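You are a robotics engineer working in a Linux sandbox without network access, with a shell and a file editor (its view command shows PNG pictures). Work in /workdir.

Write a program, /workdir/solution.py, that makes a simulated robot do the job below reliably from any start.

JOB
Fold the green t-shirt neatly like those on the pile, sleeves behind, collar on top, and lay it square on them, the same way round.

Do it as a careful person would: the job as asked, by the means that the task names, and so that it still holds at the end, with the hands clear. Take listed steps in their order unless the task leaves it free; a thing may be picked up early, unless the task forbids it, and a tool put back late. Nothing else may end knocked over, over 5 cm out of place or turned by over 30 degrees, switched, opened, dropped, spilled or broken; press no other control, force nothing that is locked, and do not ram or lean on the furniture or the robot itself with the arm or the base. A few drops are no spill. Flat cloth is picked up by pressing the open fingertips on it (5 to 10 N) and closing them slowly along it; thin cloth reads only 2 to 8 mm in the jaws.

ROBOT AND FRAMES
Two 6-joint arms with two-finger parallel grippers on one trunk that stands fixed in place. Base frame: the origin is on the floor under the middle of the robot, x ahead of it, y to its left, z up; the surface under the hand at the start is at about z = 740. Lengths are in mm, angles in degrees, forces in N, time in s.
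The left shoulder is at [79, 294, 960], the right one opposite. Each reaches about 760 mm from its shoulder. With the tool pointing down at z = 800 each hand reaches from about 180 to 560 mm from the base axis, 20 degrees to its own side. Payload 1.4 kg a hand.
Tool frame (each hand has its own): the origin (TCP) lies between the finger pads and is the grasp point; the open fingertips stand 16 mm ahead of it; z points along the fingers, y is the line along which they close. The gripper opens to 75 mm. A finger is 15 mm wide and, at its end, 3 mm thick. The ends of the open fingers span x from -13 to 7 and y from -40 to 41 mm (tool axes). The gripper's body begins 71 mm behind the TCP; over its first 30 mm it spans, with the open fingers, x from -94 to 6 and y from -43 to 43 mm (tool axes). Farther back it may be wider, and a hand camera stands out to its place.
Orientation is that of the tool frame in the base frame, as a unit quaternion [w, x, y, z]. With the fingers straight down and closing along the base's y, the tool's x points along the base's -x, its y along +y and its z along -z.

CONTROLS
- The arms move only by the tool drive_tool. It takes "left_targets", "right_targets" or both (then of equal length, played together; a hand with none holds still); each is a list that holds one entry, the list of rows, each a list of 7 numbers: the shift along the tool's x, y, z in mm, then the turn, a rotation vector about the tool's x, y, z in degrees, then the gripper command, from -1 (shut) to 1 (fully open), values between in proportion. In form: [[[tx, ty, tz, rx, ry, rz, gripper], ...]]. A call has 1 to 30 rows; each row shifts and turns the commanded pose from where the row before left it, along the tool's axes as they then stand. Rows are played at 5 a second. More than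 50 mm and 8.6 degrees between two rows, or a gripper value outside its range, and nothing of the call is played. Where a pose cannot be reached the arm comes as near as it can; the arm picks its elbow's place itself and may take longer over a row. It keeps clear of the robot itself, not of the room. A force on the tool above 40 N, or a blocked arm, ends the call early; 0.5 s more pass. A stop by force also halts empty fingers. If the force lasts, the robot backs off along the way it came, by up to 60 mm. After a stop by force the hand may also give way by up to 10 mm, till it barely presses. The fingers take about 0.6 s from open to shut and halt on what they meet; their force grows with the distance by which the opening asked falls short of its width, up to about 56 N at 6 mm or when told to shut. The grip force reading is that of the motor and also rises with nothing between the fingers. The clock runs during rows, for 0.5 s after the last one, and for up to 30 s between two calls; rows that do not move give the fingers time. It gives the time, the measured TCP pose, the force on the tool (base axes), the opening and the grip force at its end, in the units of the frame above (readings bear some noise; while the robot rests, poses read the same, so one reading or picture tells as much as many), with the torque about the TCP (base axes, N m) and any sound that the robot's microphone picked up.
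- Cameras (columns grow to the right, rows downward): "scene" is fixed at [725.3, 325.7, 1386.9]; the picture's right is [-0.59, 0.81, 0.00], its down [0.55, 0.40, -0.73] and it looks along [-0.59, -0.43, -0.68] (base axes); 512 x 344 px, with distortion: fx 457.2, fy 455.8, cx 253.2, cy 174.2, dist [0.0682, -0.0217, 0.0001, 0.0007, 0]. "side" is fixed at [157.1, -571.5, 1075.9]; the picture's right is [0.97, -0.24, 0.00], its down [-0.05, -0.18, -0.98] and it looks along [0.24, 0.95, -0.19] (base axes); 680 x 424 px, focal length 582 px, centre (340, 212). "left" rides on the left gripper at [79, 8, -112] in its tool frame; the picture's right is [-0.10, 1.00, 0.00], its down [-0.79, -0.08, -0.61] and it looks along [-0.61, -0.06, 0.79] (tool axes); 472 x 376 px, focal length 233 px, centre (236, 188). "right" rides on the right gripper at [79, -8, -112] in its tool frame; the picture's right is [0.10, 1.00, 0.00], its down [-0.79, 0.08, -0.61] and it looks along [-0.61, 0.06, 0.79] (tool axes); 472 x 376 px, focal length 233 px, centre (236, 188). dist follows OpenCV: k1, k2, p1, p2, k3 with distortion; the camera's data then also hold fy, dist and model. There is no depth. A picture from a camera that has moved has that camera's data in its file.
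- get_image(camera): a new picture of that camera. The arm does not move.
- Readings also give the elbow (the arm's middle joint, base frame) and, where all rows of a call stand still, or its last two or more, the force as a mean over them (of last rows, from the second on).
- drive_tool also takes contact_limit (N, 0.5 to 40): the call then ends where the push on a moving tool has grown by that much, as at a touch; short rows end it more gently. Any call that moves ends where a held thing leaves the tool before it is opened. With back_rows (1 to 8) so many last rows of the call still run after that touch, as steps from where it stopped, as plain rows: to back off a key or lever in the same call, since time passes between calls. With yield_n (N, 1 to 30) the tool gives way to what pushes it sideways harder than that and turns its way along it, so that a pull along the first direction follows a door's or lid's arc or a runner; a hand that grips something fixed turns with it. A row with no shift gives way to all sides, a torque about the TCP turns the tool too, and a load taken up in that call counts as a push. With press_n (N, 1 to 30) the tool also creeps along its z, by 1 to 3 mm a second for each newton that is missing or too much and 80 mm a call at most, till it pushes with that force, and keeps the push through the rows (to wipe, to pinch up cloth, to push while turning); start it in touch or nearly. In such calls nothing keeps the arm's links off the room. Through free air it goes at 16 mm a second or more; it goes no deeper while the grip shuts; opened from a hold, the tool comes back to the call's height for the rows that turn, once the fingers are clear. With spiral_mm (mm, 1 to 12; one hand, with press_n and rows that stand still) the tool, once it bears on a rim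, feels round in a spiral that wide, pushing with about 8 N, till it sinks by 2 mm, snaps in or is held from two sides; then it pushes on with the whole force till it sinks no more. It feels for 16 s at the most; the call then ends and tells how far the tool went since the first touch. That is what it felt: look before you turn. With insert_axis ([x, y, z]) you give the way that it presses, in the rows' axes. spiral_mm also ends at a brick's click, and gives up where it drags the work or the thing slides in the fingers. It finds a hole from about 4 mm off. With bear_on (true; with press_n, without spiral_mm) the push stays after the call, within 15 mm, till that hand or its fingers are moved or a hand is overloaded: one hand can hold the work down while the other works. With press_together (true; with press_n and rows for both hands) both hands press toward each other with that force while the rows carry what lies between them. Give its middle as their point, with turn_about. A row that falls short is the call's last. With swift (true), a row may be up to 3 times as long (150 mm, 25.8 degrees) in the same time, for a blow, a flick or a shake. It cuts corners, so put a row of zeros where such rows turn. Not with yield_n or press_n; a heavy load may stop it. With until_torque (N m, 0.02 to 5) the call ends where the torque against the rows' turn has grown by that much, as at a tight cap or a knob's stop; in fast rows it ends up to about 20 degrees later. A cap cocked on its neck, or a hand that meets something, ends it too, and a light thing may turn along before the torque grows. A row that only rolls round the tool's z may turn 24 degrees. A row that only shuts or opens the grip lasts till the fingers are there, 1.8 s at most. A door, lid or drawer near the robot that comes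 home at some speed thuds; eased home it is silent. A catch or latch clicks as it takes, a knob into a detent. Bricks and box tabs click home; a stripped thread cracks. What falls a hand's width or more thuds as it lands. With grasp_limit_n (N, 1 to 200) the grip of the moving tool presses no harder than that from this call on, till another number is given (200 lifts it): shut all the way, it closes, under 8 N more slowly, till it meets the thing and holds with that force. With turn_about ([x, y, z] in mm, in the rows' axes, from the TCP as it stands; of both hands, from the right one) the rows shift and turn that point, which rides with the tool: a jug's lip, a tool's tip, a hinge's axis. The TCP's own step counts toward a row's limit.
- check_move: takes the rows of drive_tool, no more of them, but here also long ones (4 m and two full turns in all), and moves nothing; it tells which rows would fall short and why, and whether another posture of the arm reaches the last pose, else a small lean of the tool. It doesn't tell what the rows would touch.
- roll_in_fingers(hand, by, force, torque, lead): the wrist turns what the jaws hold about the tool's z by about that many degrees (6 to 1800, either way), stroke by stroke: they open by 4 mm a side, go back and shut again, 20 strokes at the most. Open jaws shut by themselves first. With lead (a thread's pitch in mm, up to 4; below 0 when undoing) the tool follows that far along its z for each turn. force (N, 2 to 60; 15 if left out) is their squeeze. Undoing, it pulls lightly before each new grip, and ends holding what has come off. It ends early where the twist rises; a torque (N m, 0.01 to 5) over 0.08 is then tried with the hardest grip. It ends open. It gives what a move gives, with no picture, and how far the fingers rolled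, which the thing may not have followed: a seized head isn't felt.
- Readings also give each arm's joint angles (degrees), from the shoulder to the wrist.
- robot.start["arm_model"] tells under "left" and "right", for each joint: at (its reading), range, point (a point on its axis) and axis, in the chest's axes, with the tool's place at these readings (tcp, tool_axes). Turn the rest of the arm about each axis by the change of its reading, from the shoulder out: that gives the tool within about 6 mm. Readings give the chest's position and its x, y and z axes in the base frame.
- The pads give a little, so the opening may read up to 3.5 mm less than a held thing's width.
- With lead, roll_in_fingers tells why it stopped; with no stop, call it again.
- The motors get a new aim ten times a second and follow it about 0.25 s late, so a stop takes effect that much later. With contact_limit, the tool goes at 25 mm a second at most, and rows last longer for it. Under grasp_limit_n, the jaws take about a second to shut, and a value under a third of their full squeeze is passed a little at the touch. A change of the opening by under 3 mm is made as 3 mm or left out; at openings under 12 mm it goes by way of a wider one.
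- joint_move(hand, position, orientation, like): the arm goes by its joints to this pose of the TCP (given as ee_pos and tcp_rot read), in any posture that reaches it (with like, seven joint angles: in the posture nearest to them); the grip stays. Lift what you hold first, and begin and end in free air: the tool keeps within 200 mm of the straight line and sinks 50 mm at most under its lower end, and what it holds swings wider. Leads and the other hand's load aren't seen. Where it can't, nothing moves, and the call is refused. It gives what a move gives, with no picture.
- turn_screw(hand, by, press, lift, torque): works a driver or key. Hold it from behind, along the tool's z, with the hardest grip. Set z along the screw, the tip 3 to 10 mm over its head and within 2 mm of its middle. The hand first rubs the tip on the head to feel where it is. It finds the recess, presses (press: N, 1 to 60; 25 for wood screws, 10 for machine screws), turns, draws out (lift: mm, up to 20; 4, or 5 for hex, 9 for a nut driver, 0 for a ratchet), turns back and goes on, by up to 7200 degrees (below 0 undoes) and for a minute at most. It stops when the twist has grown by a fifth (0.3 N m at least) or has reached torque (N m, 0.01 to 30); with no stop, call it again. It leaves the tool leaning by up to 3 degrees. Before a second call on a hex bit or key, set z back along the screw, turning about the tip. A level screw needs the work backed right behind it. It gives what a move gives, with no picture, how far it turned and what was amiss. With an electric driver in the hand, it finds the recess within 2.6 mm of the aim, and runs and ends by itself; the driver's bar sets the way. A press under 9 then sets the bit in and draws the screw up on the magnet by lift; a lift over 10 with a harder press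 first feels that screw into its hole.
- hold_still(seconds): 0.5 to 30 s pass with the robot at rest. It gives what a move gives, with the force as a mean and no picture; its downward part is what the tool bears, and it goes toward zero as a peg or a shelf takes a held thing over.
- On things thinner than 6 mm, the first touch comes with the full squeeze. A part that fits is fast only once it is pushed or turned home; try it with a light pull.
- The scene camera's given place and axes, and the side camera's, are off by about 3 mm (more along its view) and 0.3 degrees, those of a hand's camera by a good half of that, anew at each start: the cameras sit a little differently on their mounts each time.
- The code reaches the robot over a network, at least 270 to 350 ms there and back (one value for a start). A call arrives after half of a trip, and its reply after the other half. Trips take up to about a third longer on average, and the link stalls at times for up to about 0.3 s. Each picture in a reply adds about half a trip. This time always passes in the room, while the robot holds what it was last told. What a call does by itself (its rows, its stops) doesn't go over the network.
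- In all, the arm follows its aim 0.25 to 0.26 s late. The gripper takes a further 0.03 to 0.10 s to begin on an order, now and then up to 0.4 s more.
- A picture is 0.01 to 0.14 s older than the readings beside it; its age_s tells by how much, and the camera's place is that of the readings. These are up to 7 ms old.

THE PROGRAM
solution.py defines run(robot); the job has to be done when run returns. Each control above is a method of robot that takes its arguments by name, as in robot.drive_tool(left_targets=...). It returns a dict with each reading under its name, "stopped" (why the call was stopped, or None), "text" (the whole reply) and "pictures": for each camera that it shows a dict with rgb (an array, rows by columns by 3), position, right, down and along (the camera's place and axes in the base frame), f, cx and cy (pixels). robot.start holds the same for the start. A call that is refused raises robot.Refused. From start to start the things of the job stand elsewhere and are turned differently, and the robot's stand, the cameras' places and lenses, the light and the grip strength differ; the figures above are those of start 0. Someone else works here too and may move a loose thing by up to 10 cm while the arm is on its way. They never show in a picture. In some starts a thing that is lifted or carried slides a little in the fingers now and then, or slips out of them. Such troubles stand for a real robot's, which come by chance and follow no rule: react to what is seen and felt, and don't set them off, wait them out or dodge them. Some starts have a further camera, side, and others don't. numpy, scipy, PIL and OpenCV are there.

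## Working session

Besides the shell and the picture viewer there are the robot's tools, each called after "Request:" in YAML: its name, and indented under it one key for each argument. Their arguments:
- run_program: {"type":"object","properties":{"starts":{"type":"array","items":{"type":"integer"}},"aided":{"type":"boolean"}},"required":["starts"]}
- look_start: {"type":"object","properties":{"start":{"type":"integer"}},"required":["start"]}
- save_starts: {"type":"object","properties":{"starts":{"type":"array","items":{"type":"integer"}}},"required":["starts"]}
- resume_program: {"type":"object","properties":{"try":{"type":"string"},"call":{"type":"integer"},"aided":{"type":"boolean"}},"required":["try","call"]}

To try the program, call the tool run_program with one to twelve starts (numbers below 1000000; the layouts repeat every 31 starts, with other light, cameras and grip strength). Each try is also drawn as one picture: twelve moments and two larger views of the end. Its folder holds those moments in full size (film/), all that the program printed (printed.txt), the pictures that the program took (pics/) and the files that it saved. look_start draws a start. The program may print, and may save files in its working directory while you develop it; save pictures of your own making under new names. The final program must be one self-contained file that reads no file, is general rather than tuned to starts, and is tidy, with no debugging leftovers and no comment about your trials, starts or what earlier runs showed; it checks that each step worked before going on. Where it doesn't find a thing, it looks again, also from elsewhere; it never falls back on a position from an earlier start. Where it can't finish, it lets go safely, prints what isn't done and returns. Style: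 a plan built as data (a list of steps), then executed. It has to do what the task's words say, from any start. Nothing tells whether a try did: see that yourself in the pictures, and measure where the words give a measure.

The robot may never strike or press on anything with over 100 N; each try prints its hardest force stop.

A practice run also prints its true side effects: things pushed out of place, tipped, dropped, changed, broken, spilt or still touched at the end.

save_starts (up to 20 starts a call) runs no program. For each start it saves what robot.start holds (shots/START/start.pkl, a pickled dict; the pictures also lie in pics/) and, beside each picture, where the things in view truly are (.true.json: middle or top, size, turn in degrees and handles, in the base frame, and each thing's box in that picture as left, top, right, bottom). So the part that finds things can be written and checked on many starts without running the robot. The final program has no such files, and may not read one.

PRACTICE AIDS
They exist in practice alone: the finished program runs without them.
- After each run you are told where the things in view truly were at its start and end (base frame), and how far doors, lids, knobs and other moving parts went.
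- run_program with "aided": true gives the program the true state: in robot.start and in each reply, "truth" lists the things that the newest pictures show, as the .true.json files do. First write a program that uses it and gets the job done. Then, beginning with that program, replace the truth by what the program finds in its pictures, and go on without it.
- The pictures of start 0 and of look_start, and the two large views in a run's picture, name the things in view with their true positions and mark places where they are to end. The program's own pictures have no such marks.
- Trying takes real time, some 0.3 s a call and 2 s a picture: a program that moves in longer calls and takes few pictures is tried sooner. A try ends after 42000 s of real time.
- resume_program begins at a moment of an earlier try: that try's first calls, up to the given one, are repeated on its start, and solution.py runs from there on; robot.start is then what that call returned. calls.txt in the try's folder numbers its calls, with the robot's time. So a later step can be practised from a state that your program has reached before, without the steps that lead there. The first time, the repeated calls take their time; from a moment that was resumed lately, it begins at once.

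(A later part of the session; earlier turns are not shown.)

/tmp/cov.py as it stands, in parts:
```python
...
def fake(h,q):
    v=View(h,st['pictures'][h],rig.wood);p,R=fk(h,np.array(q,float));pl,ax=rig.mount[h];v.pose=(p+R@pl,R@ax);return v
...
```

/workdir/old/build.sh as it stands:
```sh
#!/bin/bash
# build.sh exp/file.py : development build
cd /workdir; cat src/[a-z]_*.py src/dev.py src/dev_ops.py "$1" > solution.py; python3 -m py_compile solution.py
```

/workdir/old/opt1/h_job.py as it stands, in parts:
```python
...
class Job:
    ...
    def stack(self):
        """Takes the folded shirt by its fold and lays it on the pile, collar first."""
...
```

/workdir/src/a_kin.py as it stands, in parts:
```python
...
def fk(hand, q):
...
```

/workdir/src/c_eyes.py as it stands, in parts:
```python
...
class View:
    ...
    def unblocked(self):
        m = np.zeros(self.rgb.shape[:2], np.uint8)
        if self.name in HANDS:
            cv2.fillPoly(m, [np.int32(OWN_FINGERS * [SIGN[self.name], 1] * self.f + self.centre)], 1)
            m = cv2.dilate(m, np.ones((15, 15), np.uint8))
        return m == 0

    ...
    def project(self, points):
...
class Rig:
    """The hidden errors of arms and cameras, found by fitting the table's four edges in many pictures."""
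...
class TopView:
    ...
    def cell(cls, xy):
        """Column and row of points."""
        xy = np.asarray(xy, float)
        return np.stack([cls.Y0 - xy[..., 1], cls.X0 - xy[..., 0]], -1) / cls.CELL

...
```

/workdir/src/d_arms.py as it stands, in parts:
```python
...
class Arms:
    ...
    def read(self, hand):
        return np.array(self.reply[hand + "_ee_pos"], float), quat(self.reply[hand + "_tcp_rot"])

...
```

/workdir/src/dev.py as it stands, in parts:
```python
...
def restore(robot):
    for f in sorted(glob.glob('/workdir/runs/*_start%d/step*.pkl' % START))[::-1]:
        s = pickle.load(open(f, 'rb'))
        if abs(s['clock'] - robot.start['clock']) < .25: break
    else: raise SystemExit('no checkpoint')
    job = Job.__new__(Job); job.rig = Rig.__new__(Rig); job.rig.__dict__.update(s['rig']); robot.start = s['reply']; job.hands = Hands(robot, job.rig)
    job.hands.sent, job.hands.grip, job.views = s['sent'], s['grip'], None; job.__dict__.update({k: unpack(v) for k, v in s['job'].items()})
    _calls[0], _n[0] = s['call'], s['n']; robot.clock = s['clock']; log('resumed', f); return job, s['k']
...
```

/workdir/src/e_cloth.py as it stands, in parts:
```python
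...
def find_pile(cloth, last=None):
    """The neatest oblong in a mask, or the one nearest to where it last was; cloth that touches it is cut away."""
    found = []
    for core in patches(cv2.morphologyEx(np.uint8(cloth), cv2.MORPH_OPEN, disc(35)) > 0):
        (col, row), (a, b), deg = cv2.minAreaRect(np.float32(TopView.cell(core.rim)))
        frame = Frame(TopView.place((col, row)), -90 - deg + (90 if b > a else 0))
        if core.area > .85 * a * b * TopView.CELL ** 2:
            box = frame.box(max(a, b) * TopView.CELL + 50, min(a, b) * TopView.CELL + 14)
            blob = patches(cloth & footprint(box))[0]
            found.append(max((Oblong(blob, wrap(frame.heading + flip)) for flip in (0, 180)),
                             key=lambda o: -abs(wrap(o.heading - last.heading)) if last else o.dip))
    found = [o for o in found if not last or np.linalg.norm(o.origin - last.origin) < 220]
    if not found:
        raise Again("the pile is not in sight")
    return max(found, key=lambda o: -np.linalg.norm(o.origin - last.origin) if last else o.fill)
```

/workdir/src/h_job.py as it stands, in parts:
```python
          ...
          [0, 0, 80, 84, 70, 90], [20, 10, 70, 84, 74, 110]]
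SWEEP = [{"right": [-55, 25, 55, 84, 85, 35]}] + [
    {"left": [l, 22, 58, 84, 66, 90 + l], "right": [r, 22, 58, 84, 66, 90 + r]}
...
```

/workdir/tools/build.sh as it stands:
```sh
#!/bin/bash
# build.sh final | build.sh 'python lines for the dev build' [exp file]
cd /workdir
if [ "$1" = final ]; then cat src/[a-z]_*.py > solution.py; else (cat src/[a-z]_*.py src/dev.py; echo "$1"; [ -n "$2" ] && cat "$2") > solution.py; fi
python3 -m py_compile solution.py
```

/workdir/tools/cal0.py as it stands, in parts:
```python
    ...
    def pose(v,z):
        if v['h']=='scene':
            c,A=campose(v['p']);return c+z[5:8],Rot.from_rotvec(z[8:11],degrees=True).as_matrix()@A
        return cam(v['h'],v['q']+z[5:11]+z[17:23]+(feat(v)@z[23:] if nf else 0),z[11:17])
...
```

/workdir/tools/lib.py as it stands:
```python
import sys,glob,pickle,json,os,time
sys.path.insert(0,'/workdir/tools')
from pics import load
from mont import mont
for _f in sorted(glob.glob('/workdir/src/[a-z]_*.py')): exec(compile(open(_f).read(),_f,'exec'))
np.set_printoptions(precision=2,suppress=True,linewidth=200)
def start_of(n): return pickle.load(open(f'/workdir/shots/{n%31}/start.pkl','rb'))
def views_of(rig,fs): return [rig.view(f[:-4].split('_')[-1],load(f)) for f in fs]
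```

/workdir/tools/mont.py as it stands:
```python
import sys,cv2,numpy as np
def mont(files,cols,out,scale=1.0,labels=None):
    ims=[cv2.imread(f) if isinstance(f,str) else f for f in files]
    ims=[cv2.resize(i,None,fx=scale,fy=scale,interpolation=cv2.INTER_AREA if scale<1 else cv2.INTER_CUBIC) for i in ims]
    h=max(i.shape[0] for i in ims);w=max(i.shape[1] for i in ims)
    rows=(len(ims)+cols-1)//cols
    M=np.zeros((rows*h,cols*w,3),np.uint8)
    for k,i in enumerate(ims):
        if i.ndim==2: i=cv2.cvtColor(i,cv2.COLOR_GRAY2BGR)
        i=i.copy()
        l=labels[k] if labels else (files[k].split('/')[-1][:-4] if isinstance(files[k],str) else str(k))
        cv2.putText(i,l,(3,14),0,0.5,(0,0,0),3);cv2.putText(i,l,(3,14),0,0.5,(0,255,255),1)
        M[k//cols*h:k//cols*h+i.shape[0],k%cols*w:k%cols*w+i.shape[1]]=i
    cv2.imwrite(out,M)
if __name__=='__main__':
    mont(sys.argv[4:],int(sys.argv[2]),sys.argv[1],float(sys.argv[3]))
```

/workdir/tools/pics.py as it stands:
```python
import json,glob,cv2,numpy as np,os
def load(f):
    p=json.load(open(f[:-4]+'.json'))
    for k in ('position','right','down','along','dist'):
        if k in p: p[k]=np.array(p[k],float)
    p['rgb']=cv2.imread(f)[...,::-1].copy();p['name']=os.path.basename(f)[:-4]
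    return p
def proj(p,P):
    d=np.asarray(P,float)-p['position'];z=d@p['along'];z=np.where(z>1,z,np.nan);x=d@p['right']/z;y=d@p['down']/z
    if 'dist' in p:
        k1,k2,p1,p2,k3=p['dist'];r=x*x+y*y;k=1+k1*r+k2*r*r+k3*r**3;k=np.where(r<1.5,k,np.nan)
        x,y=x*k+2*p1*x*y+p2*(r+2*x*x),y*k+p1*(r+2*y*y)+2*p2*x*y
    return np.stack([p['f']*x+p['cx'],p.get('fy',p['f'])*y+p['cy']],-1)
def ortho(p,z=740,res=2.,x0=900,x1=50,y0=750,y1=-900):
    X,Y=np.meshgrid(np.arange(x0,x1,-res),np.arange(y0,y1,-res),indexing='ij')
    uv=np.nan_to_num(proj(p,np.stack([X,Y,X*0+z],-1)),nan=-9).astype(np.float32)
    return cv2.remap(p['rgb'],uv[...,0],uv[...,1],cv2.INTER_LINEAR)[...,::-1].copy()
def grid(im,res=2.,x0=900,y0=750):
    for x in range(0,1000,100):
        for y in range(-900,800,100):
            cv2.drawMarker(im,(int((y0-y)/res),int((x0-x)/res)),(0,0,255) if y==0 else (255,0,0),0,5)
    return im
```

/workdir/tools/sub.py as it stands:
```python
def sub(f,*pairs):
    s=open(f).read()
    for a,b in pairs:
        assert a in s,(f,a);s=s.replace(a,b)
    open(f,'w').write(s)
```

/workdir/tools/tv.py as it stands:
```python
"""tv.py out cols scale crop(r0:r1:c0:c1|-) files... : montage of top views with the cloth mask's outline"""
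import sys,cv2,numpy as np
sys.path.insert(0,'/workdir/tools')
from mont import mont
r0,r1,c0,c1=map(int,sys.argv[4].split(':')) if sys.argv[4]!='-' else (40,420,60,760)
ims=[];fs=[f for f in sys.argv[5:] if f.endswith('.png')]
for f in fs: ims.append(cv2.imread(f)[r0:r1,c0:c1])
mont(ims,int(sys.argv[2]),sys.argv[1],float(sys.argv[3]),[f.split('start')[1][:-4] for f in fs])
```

View /tmp/a.png

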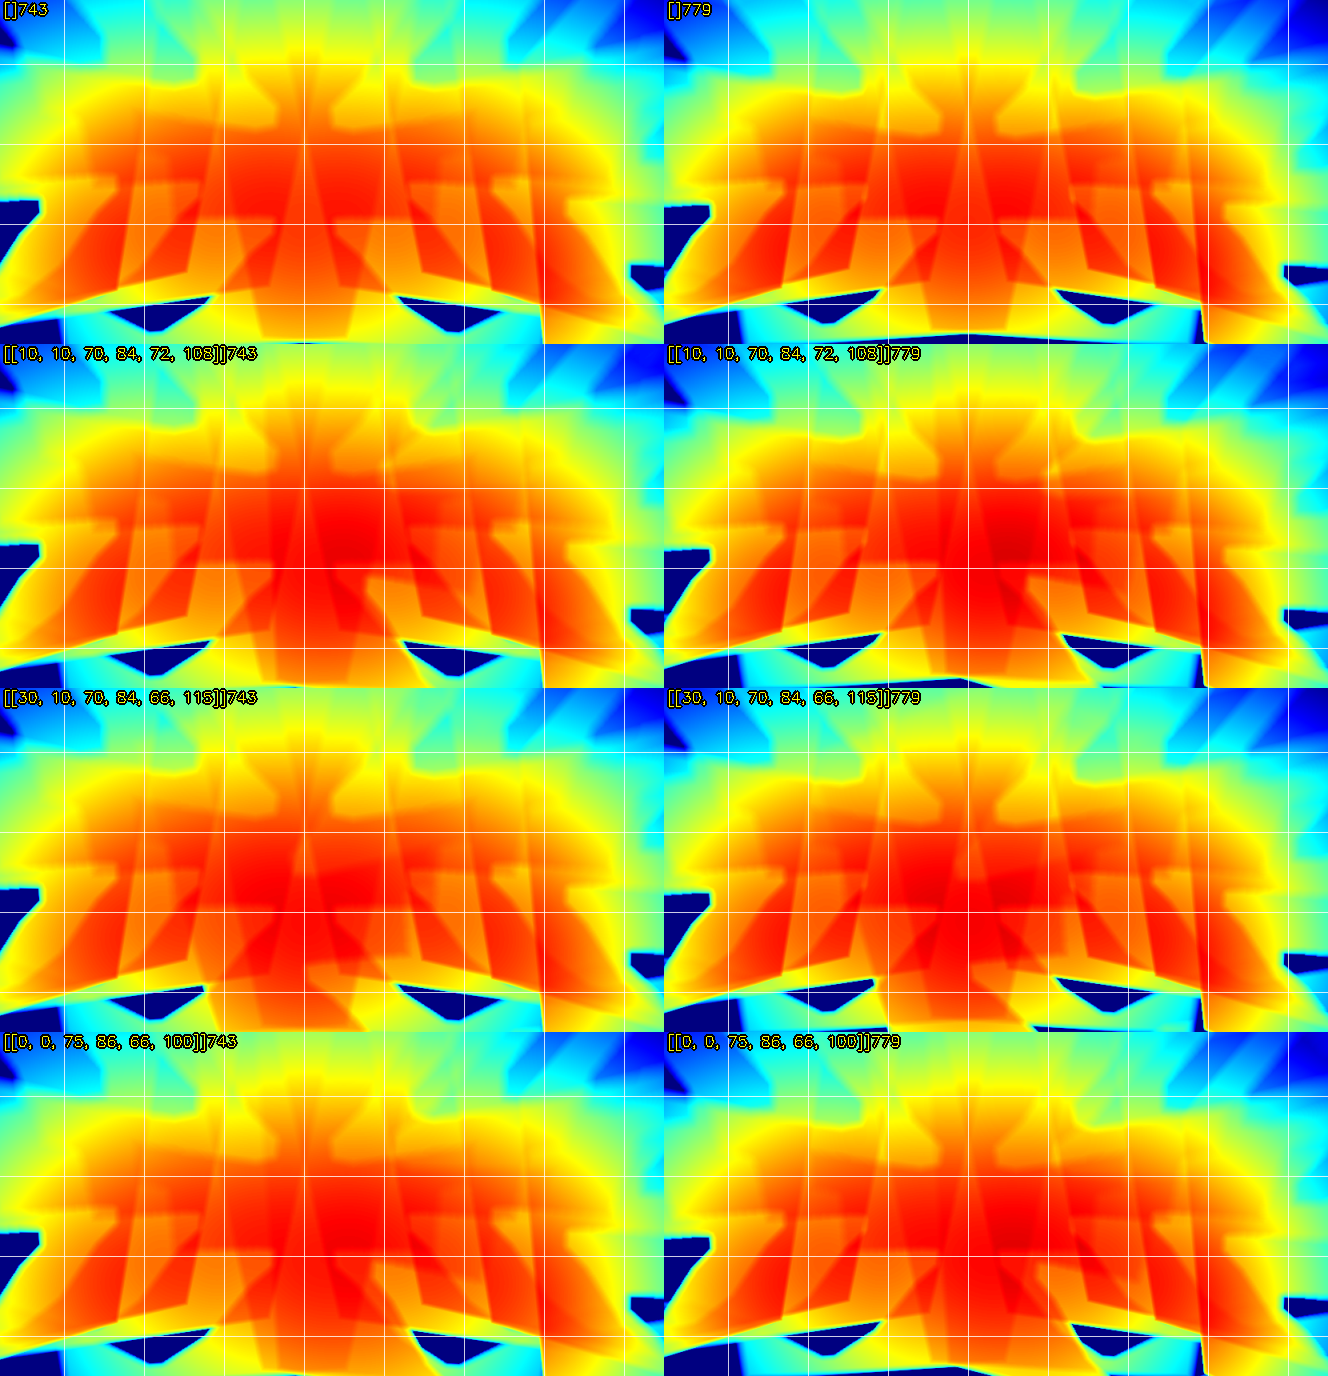

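```bash
cd /workdir && cat >> /tmp/cov.py <<'EOF'
import itertools
X,Y=np.meshgrid(np.arange(170,281,15.),np.arange(-540,-239,20.));G=np.stack([X,Y,0*X+779],-1).astype(np.float32)
v=fake('right',[0,0,80,84,90,0]);inner=np.minimum(cv2.distanceTransform(np.pad(np.uint8(v.unblocked()),1),cv2.DIST_L2,3)[1:-1,1:-1]/25,1).astype(np.float32)
res=[]
for q in itertools.product(range(-70,11,10),(0,10,20),(55,65,75,85,95),(84,),(66,80,90,105),range(-100,116,20)):
    p,R=fk('right',np.array(q,float));pl,ax=rig.mount['right'];v.pose=(p+R@pl,R@ax)
    if p[2]<1030: continue
    L=cv2.remap(inner,v.project(G),None,cv2.INTER_LINEAR);ray=G-np.float32(v.pose[0]);far=np.linalg.norm(ray,axis=-1)
    w=L*(np.abs(ray[...,2])/far)**6*(2.2*v.f[0]/far)**2
    res.append((np.percentile(w,5),q,p.round()))
res.sort(key=lambda r:-r[0])
for r in res[:15]: print(r)
print()
for r in [r for r in res if r[1][5]>=0][:8]: print(r)
EOF
sed -i 's/^for extra in .*/for extra in ([],):/' /tmp/cov.py; python3 /tmp/cov.py | tail -25
```

```text
[ 376.16 -192.77 1150.9 ] 2.0
(np.float64(0.8405183574822848), (-20, 0, 95, 84, 105, -20), array([ 258., -433., 1031.]))
(np.float64(0.612902443904033), (-20, 0, 95, 84, 105, -40), array([ 261., -448., 1035.]))
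(np.float64(0.45847439852936356), (-30, 0, 95, 84, 105, -40), array([ 232., -481., 1035.]))
(np.float64(0.44469839130787303), (-30, 0, 95, 84, 105, -20), array([ 232., -466., 1031.]))
(np.float64(0.43950431443337395), (-20, 0, 85, 84, 105, -60), array([ 296., -471., 1080.]))
(np.float64(0.41524309677205323), (-10, 0, 75, 84, 105, -80), array([ 355., -438., 1134.]))
(np.float64(0.3537964972083504), (-30, 0, 85, 84, 105, -60), array([ 263., -509., 1080.]))
(np.float64(0.33688109951290207), (-20, 0, 75, 84, 105, -80), array([ 326., -487., 1134.]))
(np.float64(0.3300203135430172), (-20, 10, 85, 84, 105, -60), array([ 312., -477., 1033.]))
(np.float64(0.3239083650245568), (-60, 0, 95, 84, 80, 100), array([ 262., -508., 1032.]))
(np.float64(0.28018680010160046), (-70, 0, 95, 84, 80, 100), array([ 223., -540., 1032.]))
(np.float64(0.2552128808345197), (-30, 10, 85, 84, 105, -40), array([ 272., -504., 1031.]))
(np.float64(0.2454431198745813), (-40, 0, 85, 84, 105, -60), array([ 223., -541., 1080.]))
(np.float64(0.2436498724154195), (-50, 0, 95, 84, 80, 100), array([ 295., -469., 1032.]))
(np.float64(0.24193270131116587), (-40, 0, 85, 84, 90, -60), array([ 252., -511., 1065.]))

(np.float64(0.3239083650245568), (-60, 0, 95, 84, 80, 100), array([ 262., -508., 1032.]))
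(np.float64(0.28018680010160046), (-70, 0, 95, 84, 80, 100), array([ 223., -540., 1032.]))
(np.float64(0.2436498724154195), (-50, 0, 95, 84, 80, 100), array([ 295., -469., 1032.]))
(np.float64(0.10595402482943611), (0, 0, 85, 84, 80, 60), array([ 341., -234., 1074.]))
(np.float64(0.05392407477536158), (10, 10, 75, 84, 90, 80), array([ 390., -198., 1064.]))
(np.float64(0.03635868787654045), (0, 10, 75, 84, 90, 80), array([ 403., -257., 1064.]))
(np.float64(0.016997808190896874), (-10, 0, 85, 84, 80, 60), array([ 349., -283., 1074.]))
(np.float64(0.012196781950281753), (-40, 0, 95, 84, 80, 100), array([ 321., -426., 1032.]))
```

```bash
cd /workdir && cat > /tmp/ed.py <<'EOF'
import sys; sys.path.insert(0,'/workdir/tools')
from sub import sub
sub('/workdir/src/h_job.py',
('SWEEP = [{"right": [-55, 25, 55, 84, 85, 35]}] + [','SWEEP = [{"right": [-50, 0, 95, 84, 80, 100]}, {"right": [-55, 25, 55, 84, 85, 35]}] + ['))
sub('/workdir/src/e_cloth.py',('if last else o.dip))','if last else o.dip - abs(o.heading) / 9))'))
EOF
python3 /tmp/ed.py && tools/build.sh 'LAST=7' && python3 tools/dry.py 1 2 3 4 2>&1 | tail -8; python3 - <<'EOF'
import pickle
L=pickle.load(open('/workdir/layouts.pkl','rb'))
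for k in sorted(L): print(k,L[k]['pile'].round(),[round(x) for x in L[k]['table']])
EOF
```

```text
1 sim 190 awake 92 cpu 7 [] staging [430, -170] -4.0;    home [21, 317] -6
2 sim 212 awake 92 cpu 7 [] staging [470, -180] -12.0;    home [29, 192] -4
3 sim 187 awake 91 cpu 7 [] staging [450, -180] -20.0;    home [30, 260] -33
4 sim 189 awake 92 cpu 7 [] staging [430, -170] -4.0;    home [-3, 305] -13
0 [ 493. -439.    6.] [193, 888, -708, 589]
1 [ 410. -487.    2.] [191, 887, -751, 551]
2 [ 441. -371.   -8.] [187, 881, -701, 591]
3 [ 420. -440.   13.] [175, 871, -754, 542]
4 [ 433. -474.    9.] [143, 831, -790, 502]
5 [ 467. -442.  -11.] [135, 830, -696, 600]
6 [ 438. -549.   -8.] [138, 834, -801, 502]
7 [ 470. -484.    7.] [141, 834, -797, 500]
8 [ 457. -507.   15.] [134, 825, -793, 508]
9 [ 465. -433.   14.] [192, 886, -754, 543]
10 [ 484. -494.   -8.] [133, 832, -800, 500]
11 [ 461. -612.    1.] [239, 934, -849, 450]
12 [ 485. -416.  -18.] [140, 834, -746, 546]
13 [ 485. -453.   14.] [136, 835, -702, 596]
14 [ 396. -424.  -18.] [137, 834, -696, 605]
15 [ 454. -407.   11.] [128, 832, -706, 598]
16 [ 439. -606.   19.] [141, 837, -848, 446]
17 [ 532. -421.    9.] [195, 891, -752, 542]
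19 [ 373. -344. -179.] [146, 842, -645, 649]
20 [ 446. -497.   -4.] [139, 835, -750, 549]
```

```bash
cd /workdir && tools/build.sh 'LAST=5' && python3 tools/dry.py 0 4 12
```

```text
0 sim 130 awake 69 cpu 5 [] staging [510, -180] -16.0
4 sim 130 awake 70 cpu 5 [] staging [430, -170] -4.0
12 sim 108 awake 59 cpu 5 [] staging [510, -180] -16.0
```

Request:
run_program:
  starts: [403,407,415]

```text
start 403: the program ran to its end; ended at 179 s after 134 calls; force stops 0; side effects: none; picture: runs/031_start403/film.png
truly, at the start (base frame, mm): green t-shirt middle [424.0, 78.0, 761.0], its own corners (two of the hem, then the upper outer ends) [[334.0, 193.0, 741.0], [448.0, 83.0, 745.0], [302.0, 122.0, 744.0], [417.0, 260.0, 741.0]], the middle of its top edge [537.0, 116.0, 741.0], 24% lying open
truly, at the end (base frame, mm): green t-shirt middle [473.0, 255.0, 749.0], its own corners (two of the hem, then the upper outer ends) [[711.0, 371.0, 742.0], [523.0, 54.0, 741.0], [442.0, -1.0, 741.0], [560.0, 458.0, 741.0]], the middle of its top edge [637.0, 228.0, 747.0], 47% lying open
span 549; c113 right hand out of reach, approached as far as the arm can: row 6 (row ; c114 right hand out of reach, approached as far as the arm can: row 1 (row ; span 364; A [303, 152] peak [349, 221]; staging [510, -200] -20.0

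start 407: the program ran to its end; ended at 184 s after 135 calls; force stops 0; side effects: none; picture: runs/031_start407/film.png
truly, at the start (base frame, mm): green t-shirt middle [377.0, 16.0, 761.0], its own corners (two of the hem, then the upper outer ends) [[294.0, 136.0, 741.0], [401.0, 20.0, 745.0], [257.0, 67.0, 744.0], [380.0, 197.0, 741.0]], the middle of its top edge [492.0, 46.0, 741.0], 24% lying open; folded green t-shirt middle [439.0, -482.0, 769.0], turned -80.0 degrees; folded green t-shirt middle [441.0, -470.0, 749.0], turned -82.0 degrees
truly, at the end (base frame, mm): green t-shirt middle [453.0, 223.0, 749.0], its own corners (two of the hem, then the upper outer ends) [[674.0, 365.0, 742.0], [476.0, 16.0, 742.0], [452.0, -52.0, 741.0], [561.0, 416.0, 741.0]], the middle of its top edge [623.0, 212.0, 746.0], 48% lying open
span 540; span 377; A [304, 137] peak [354, 206]; staging [450, -200] -16.0

start 415: the program ran to its end; ended at 155 s after 111 calls; force stops 0; side effects: none; picture: runs/031_start415/film.png
truly, at the start (base frame, mm): green t-shirt middle [407.0, 17.0, 761.0], its own corners (two of the hem, then the upper outer ends) [[277.0, 84.0, 741.0], [426.0, 32.0, 745.0], [278.0, 6.0, 744.0], [324.0, 179.0, 741.0]], the middle of its top edge [494.0, 99.0, 741.0], 24% lying open; folded green t-shirt middle [495.0, -426.0, 769.0], turned -107.0 degrees; folded green t-shirt middle [498.0, -416.0, 749.0], turned -109.0 degrees
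truly, at the end (base frame, mm): green t-shirt middle [455.0, 259.0, 750.0], its own corners (two of the hem, then the upper outer ends) [[653.0, 379.0, 742.0], [509.0, 68.0, 742.0], [416.0, 15.0, 741.0], [577.0, 469.0, 741.0]], the middle of its top edge [615.0, 226.0, 749.0], 45% lying open
span 524; span 362; A [303, 121] peak [354, 188]; staging [510, -180] -16.0
```

```bash
cd /workdir; python3 tools/tv.py /tmp/a.png 3 1.25 40:420:80:520 runs/031_start*/top*_spread.png runs/031_start*/top*_fold_across.png; sed -n '/== fold_across/,$p' runs/031_start403/log.txt | grep -v ' n[0-9]*   *$' | cut -c1-260; ls runs/031_start403/pics | tail -32 | tr '\n' ' '
```

```text
== fold_across
pile [492, -437] 6 L347 W275 neck2 fill0.97
sheet [337, 422] -99 fit 0.93 area 0.82
c104 132s r1 n5      | r [322, 110, 865] l0 e[-1, 2, 4] F[-2, -2, -1] g59.5
c106 134s r4 n3      | r [325, 115, 777] l0 e[3, 6, 9] F[-2, -3, 2] g59.5
c107 137s r51 n11      | r [321, 108, 760] l1 e[1, 5, 16] F[4, 5, 6] g3.2
pinched [('right', [323, 109], -9, [-2, 0], 3.2)]
c108 139s r36 n6      | r [254, 116, 766] l24 e[9, 0, -6] F[6, 5, -4] g3.0
c109 142s r38 n7      | l [596, 60, 868] l29 e[-1, 0, 9] F[-15, 7, -1] g60.0
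c111 144s r27 n3      | l [599, 57, 784] l30 e[2, -3, 15] F[1, -1, 3] g60.0
c112 147s r61 n11      | l [601, 57, 763] l31 e[5, -5, 17] F[-6, 3, 4] g7.0
pinched [('left', [605, 58], -9, [4, -3], 7.0)]
c113 149s r38 n6 ['right hand out of reach, approached as far as the arm can: row 6 (row 6: the arm would meet the other arm; short by 7.0 mm and 1.0']     | l [619, 57, 885] l38 e[-9, -1, -15] F[-8, 3, -3] g6.8 | r [265, 110, 881] l23 e[3, -6, -19] F[1, -1, -
c114 150s r17 n2 ['right hand out of reach, approached as far as the arm can: row 1 (row 1: the arm would meet the other arm; short by 5.0 mm and 0.0']     | l [623, 57, 887] l38 e[-15, 1, -12] F[-8, 2, -3] g6.8 | r [264, 113, 889] l24 e[11, -5, -11] F[2, -1, 
# span 364
c115 156s r95 n22      | l [708, 317, 1171] l73 e[-9, 3, 6] F[-15, 0, -8] g4.6 | r [583, -16, 1169] l64 e[-10, 12, 4] F[-3, -1, -3] g3.2
c117 160s r59 n13      | l [407, 429, 776] l39 e[26, -7, -2] F[3, 0, 0] g4.6 | r [259, 109, 799] l9 e[2, 15, 21] F[-1, -4, 1] g3.2
c118 162s r25 n5      | l [396, 432, 838] l38 e[15, -4, -10] F[0, -2, -4] g37.4 | r [251, 98, 849] l7 e[-5, 4, 1] F[0, -1, -4] g37.2
c119 165s r3 n13      | r [298, -470, 1022] l8 e[9, 0, -8] F[3, -3, 2] g75.0
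c123 170s r1 n7      | l [441, 102, 1122] l32 e[0, 10, 7] F[-1, 1, 0] g74.5 | r [373, -529, 1075] l26 e[5, -1, -13] F[5, -9, 5] g75.0
pile [492, -438] 6 L347 W276 neck2 fill0.97
sheet [223, 100] -26 fit 1.00 area 0.49
# A [303, 152] peak [349, 221]
CHECKPOINT 5 call 134 wall 1255
# staging [510, -200] -20.0
wall 1255
116_right.json 116_right.png 119_left.json 119_left.png 120_right.json 120_right.png 124_right.json 124_right.png 130_left.json 130_left.png 138_scene.json 138_scene.png 143_right.json 143_right.png 145_right.json 145_right.png 147_left.json 147_left.png 148_right.json 148_right.png 150_left.json 150_left.png 151_right.json 151_right.png 154_left.json 154_left.png 155_right.json 155_right.png 157_left.json 157_left.png 158_right.json 158_right.png 
```

View /tmp/a.png

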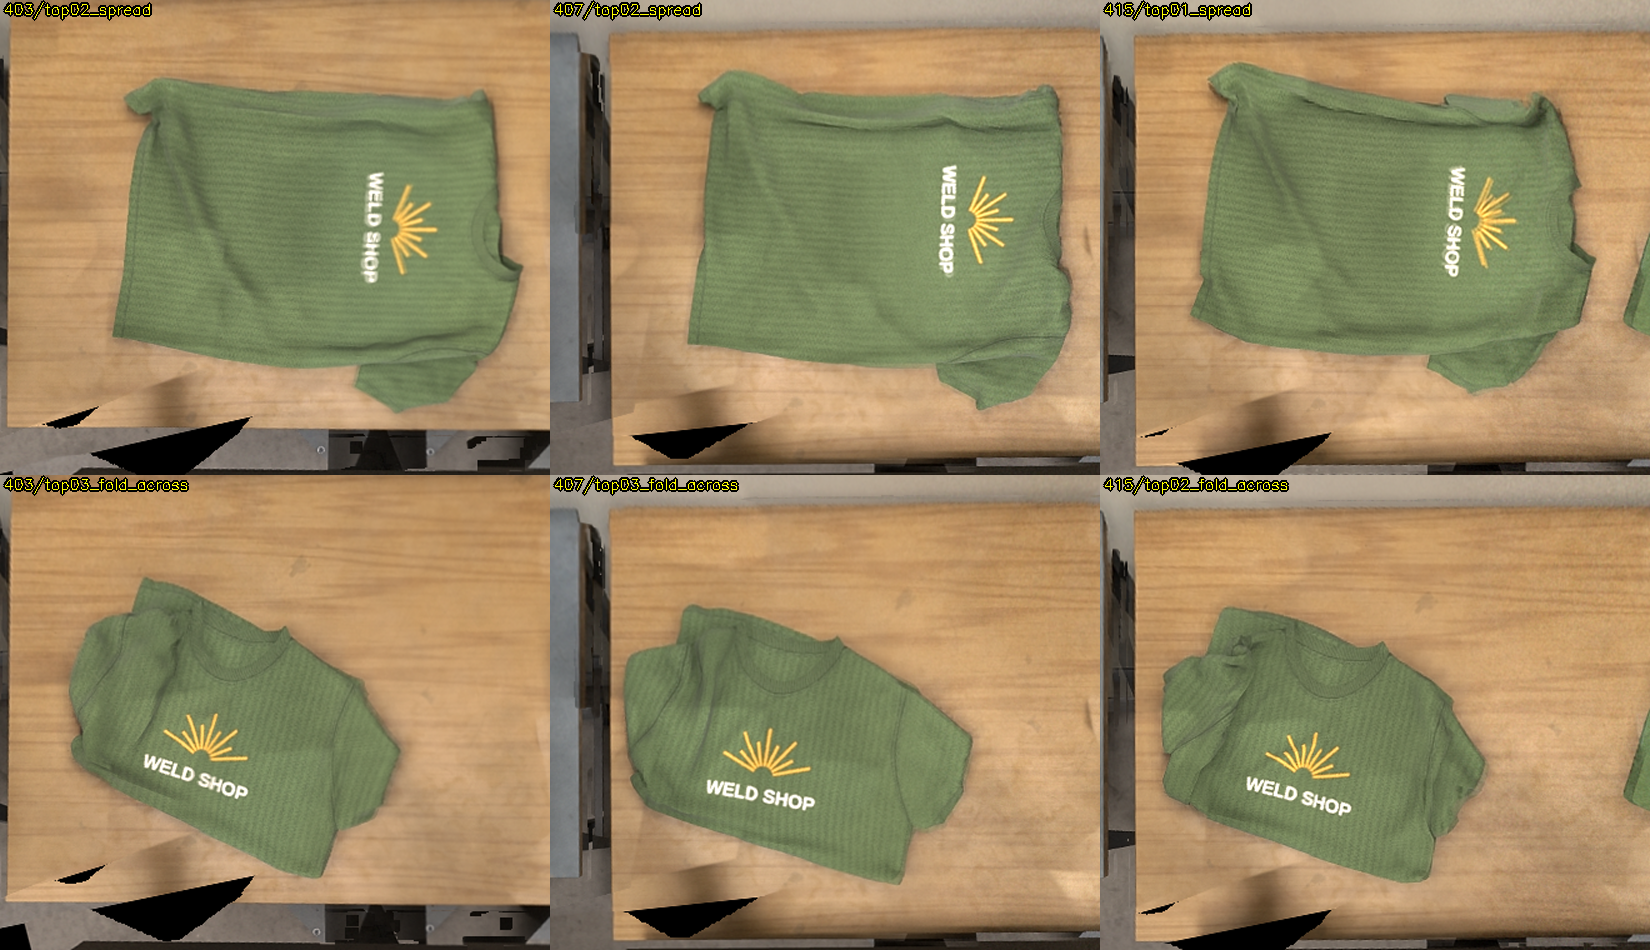

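```bash
cd /workdir && cat > tools/hov.py <<'EOF'
"""hov.py out cols scale r0:r1:c0:c1 z files... : hand pictures laid on the table plane, with the run's calibration"""
exec(open('/workdir/tools/lib.py').read())
r0,r1,c0,c1=map(int,sys.argv[4].split(':'));z=float(sys.argv[5]);ims=[];fs=sys.argv[6:]
for f in fs:
    d=os.path.dirname(os.path.dirname(f));rig=Rig.__new__(Rig);n=d.split('start')[1]
    rig.__dict__.update(pickle.load(open((glob.glob(d+'/rig.pkl') or sorted(glob.glob(f'/workdir/runs/*_start{n}/rig.pkl')))[-1],'rb')))
    v=views_of(rig,[f])[0];T=TopView;rows,cols=np.indices(T.SHAPE,dtype=np.float32);grid=np.stack([T.X0-T.CELL*rows,T.Y0-T.CELL*cols,np.full_like(rows,z)],-1)
    im=cv2.remap(v.rgb,v.project(grid),None,cv2.INTER_CUBIC)[...,::-1].copy()
    for x in range(200,900,100):
        for y in range(-700,700,100): cv2.circle(im,tuple(np.int32(T.cell([x,y]))),1+(y==0),(0,0,255),-1)
    ims.append(im[r0:r1,c0:c1])
mont(ims,int(sys.argv[2]),sys.argv[1],float(sys.argv[3]),[f.split('start')[1][:-4] for f in fs])
EOF
for s in 403 407 415; do ls runs/031_start$s/pics/*.png | tail -14 | head -4 | tr '\n' ' '; grep pinched runs/031_start$s/log.txt | tail -2; grep sheet runs/031_start$s/log.txt; done
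python3 tools/hov.py /tmp/a.png 3 1.25 40:420:80:520 743 $(for s in 403 407 415; do ls runs/031_start$s/pics/*.png | tail -12 | head -1; done); python3 tools/mont.py /tmp/b.png 3 1.1 $(for s in 403 407 415; do ls runs/031_start$s/pics/*.png | tail -12 | head -1; done) $(for s in 403 407 415; do ls runs/031_start$s/pics/*.png | tail -11 | head -1; done)
```

```text
runs/031_start403/pics/120_right.png runs/031_start403/pics/124_right.png runs/031_start403/pics/130_left.png runs/031_start403/pics/138_scene.png pinched [('right', [323, 109], -9, [-2, 0], 3.2)]
pinched [('left', [605, 58], -9, [4, -3], 7.0)]
sheet [337, 422] -99 fit 0.93 area 0.82
sheet [337, 422] -99 fit 0.93 area 0.82
sheet [223, 100] -26 fit 1.00 area 0.49
runs/031_start407/pics/121_right.png runs/031_start407/pics/125_right.png runs/031_start407/pics/131_left.png runs/031_start407/pics/140_scene.png pinched [('right', [325, 67], -7, [0, 1], 5.0)]
pinched [('left', [607, 21], -7, [5, -4], 6.3)]
sheet [331, 381] -97 fit 0.93 area 0.79
sheet [331, 381] -97 fit 0.93 area 0.79
sheet [221, 49] -17 fit 1.00 area 0.51
runs/031_start415/pics/095_right.png runs/031_start415/pics/099_right.png runs/031_start415/pics/105_left.png runs/031_start415/pics/113_scene.png pinched [('right', [342, 141], -7, [3, 1], 3.4)]
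pinched [('left', [607, 100], -7, [5, -3], 3.9)]
sheet [345, 455] -97 fit 0.87 area 0.77
sheet [345, 455] -97 fit 0.87 area 0.77
sheet [214, 88] -18 fit 1.00 area 0.48
```

View /tmp/a.png

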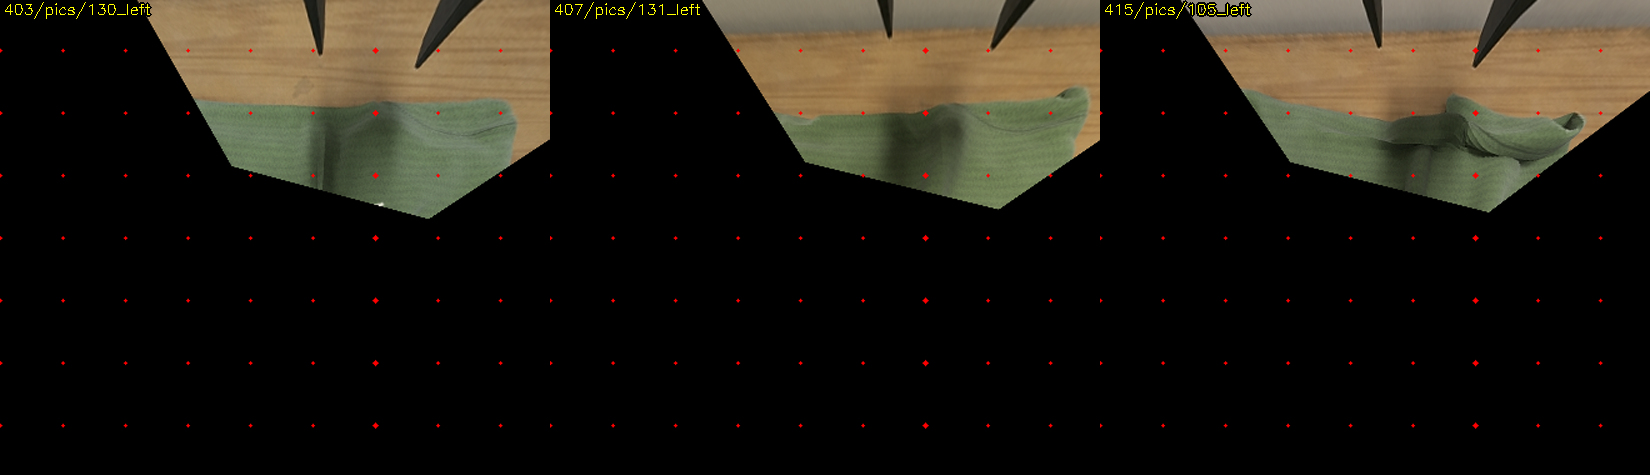

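View /tmp/b.png

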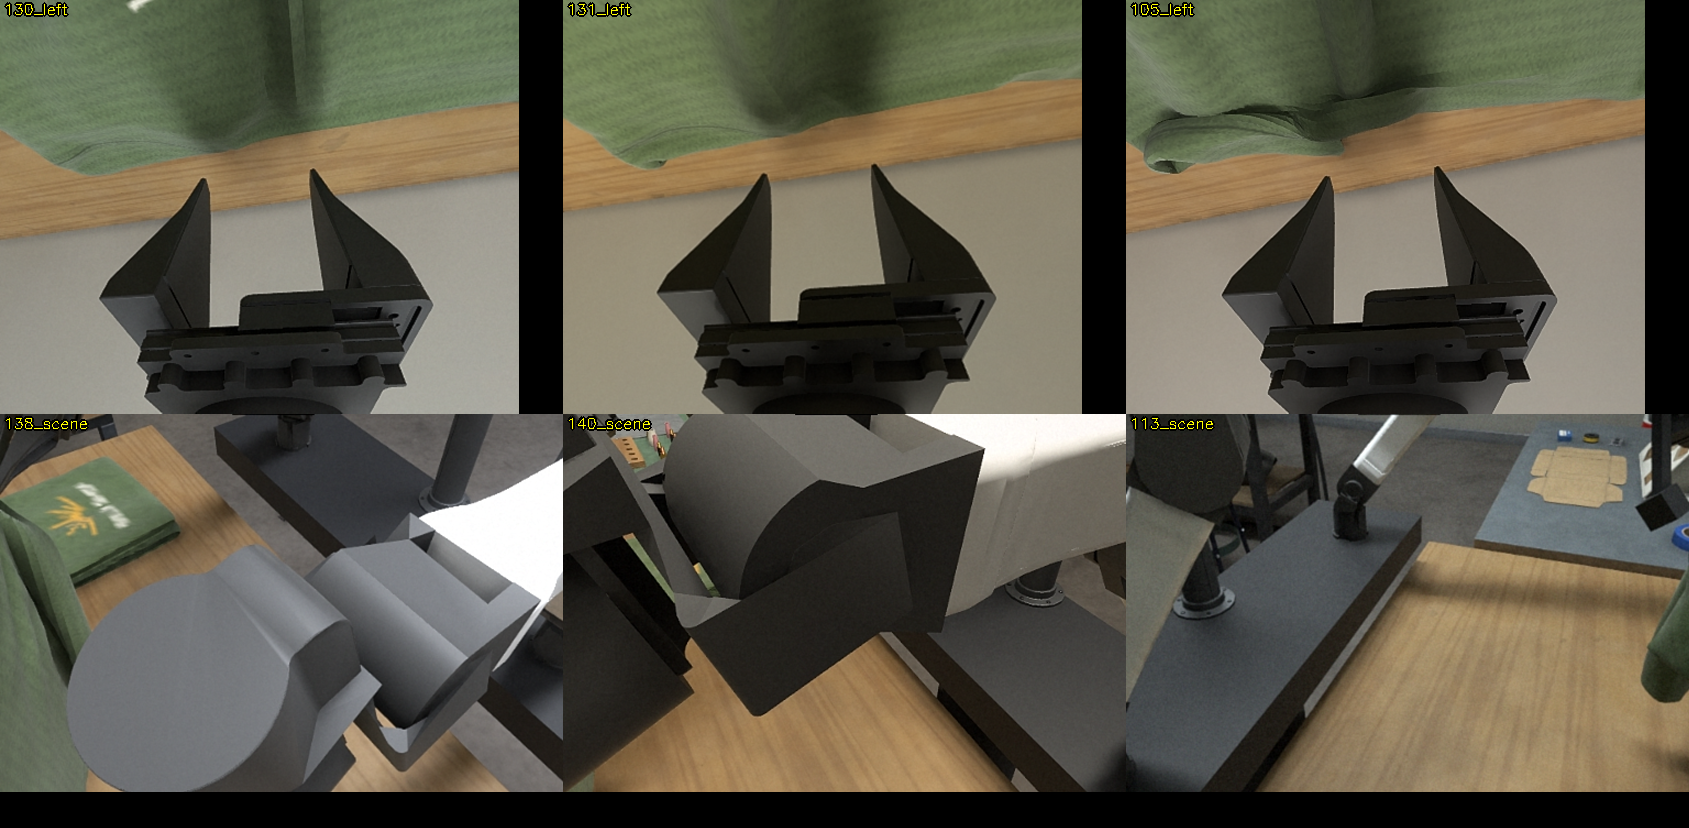

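```bash
cd /workdir
tools/build.sh 'LAST=7'; tail -3 runs/031_start407/calls.txt; grep CHECK runs/031_start407/log.txt
```

```text
133 183.1 s drive_tool
134 183.4 s get_image
135 183.9 s get_image
CHECKPOINT 1 call 47 wall 41
CHECKPOINT 2 call 47 wall 42
CHECKPOINT 3 call 70 wall 225
CHECKPOINT 4 call 102 wall 768
CHECKPOINT 5 call 135 wall 1270
```

Request:
resume_program:
  try: "031_start407"
  call: 135

```text
start 407: the program ran to its end; ended at 184 s after 0 calls; force stops 0; side effects: none; picture: runs/032_start407/film.png
truly, at the start (base frame, mm): green t-shirt middle [377.0, 16.0, 761.0], its own corners (two of the hem, then the upper outer ends) [[294.0, 136.0, 741.0], [401.0, 20.0, 745.0], [257.0, 67.0, 744.0], [380.0, 197.0, 741.0]], the middle of its top edge [492.0, 46.0, 741.0], 24% lying open; folded green t-shirt middle [439.0, -482.0, 769.0], turned -80.0 degrees; folded green t-shirt middle [441.0, -470.0, 749.0], turned -82.0 degrees
truly, at the end (base frame, mm): green t-shirt middle [453.0, 223.0, 749.0], its own corners (two of the hem, then the upper outer ends) [[674.0, 365.0, 742.0], [476.0, 16.0, 742.0], [452.0, -52.0, 741.0], [561.0, 416.0, 741.0]], the middle of its top edge [623.0, 212.0, 746.0], 48% lying open
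Traceback (most recent call last):
  File "solution.py", line 1435, in run
    robot = Counting(robot); job, first = restore(robot) if robot.start['clock'] > 1 else (Job(robot), 0)
                                          ~~~~~~~^^^^^^^
  File "solution.py", line 1427, in restore
    else: raise SystemExit('no checkpoint')
          ^^^^^^^^^^^^^^^^^^^^^^^^^^^^^^^^^
SystemExit: no checkpoint
```

```bash
cd /workdir; python3 - <<'EOF'
import pickle,glob
for f in sorted(glob.glob('runs/*_start407/step*.pkl')):
    s=pickle.load(open(f,'rb'));print(f,s['call'],s['clock'])
EOF
tail -4 runs/031_start407/calls.txt; tail -4 runs/032_start407/calls.txt; ls runs | tail -5; grep -n "LAST" solution.py | tail -3
```

```text
runs/031_start407/step1.pkl 47 40.5
runs/031_start407/step2.pkl 47 40.5
runs/031_start407/step3.pkl 70 74.3
runs/031_start407/step4.pkl 102 128.9
runs/031_start407/step5.pkl 135 183.1
132 181.4 s get_image
133 183.1 s drive_tool
134 183.4 s get_image
135 183.9 s get_image
132 181.4 s get_image
133 183.1 s drive_tool
134 183.4 s get_image
135 183.9 s get_image
030_start392
031_start403
031_start407
031_start415
032_start407
1436:        for k, step in list(enumerate(PLAN))[first:LAST]:
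1441:        if LAST > len(PLAN): execute(job, CLOSING)
1449:LAST=7
```

```bash
cd /workdir && python3 - <<'EOF'
import sys; sys.path.insert(0,'/workdir/tools')
from sub import sub
sub('/workdir/src/dev.py',("if abs(s['clock'] - robot.start['clock']) < .25: break","if -.25 < robot.start['clock'] - s['clock'] < 2.5: break"))
EOF
tools/build.sh 'LAST=7'
```

```text
(no output)
```

Request:
resume_program:
  try: "031_start407"
  call: 135

```text
start 407: the program ran to its end; ended at 357 s after 133 calls; force stops 0; side effects: tee pile was pushed out of place; picture: runs/033_start407/film.png
truly, at the start (base frame, mm): green t-shirt middle [377.0, 16.0, 761.0], its own corners (two of the hem, then the upper outer ends) [[294.0, 136.0, 741.0], [401.0, 20.0, 745.0], [257.0, 67.0, 744.0], [380.0, 197.0, 741.0]], the middle of its top edge [492.0, 46.0, 741.0], 24% lying open; folded green t-shirt middle [439.0, -482.0, 769.0], turned -80.0 degrees; folded green t-shirt middle [441.0, -470.0, 749.0], turned -82.0 degrees
truly, at the end (base frame, mm): green t-shirt middle [463.0, -226.0, 792.0], its own corners (two of the hem, then the upper outer ends) [[666.0, -121.0, 769.0], [555.0, -259.0, 780.0], [491.0, -225.0, 791.0], [516.0, -222.0, 780.0]], the middle of its top edge [633.0, -240.0, 784.0], 30% lying open; folded green t-shirt middle [459.0, -211.0, 769.0], turned -99.0 degrees; folded green t-shirt middle [463.0, -210.0, 749.0], turned -101.0 degrees
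A [303, 136] peak [352, 205]; span 297; stack [465, -214] -5 L372 W307 neck-3 fill0.97; home [29, 258] -15
```

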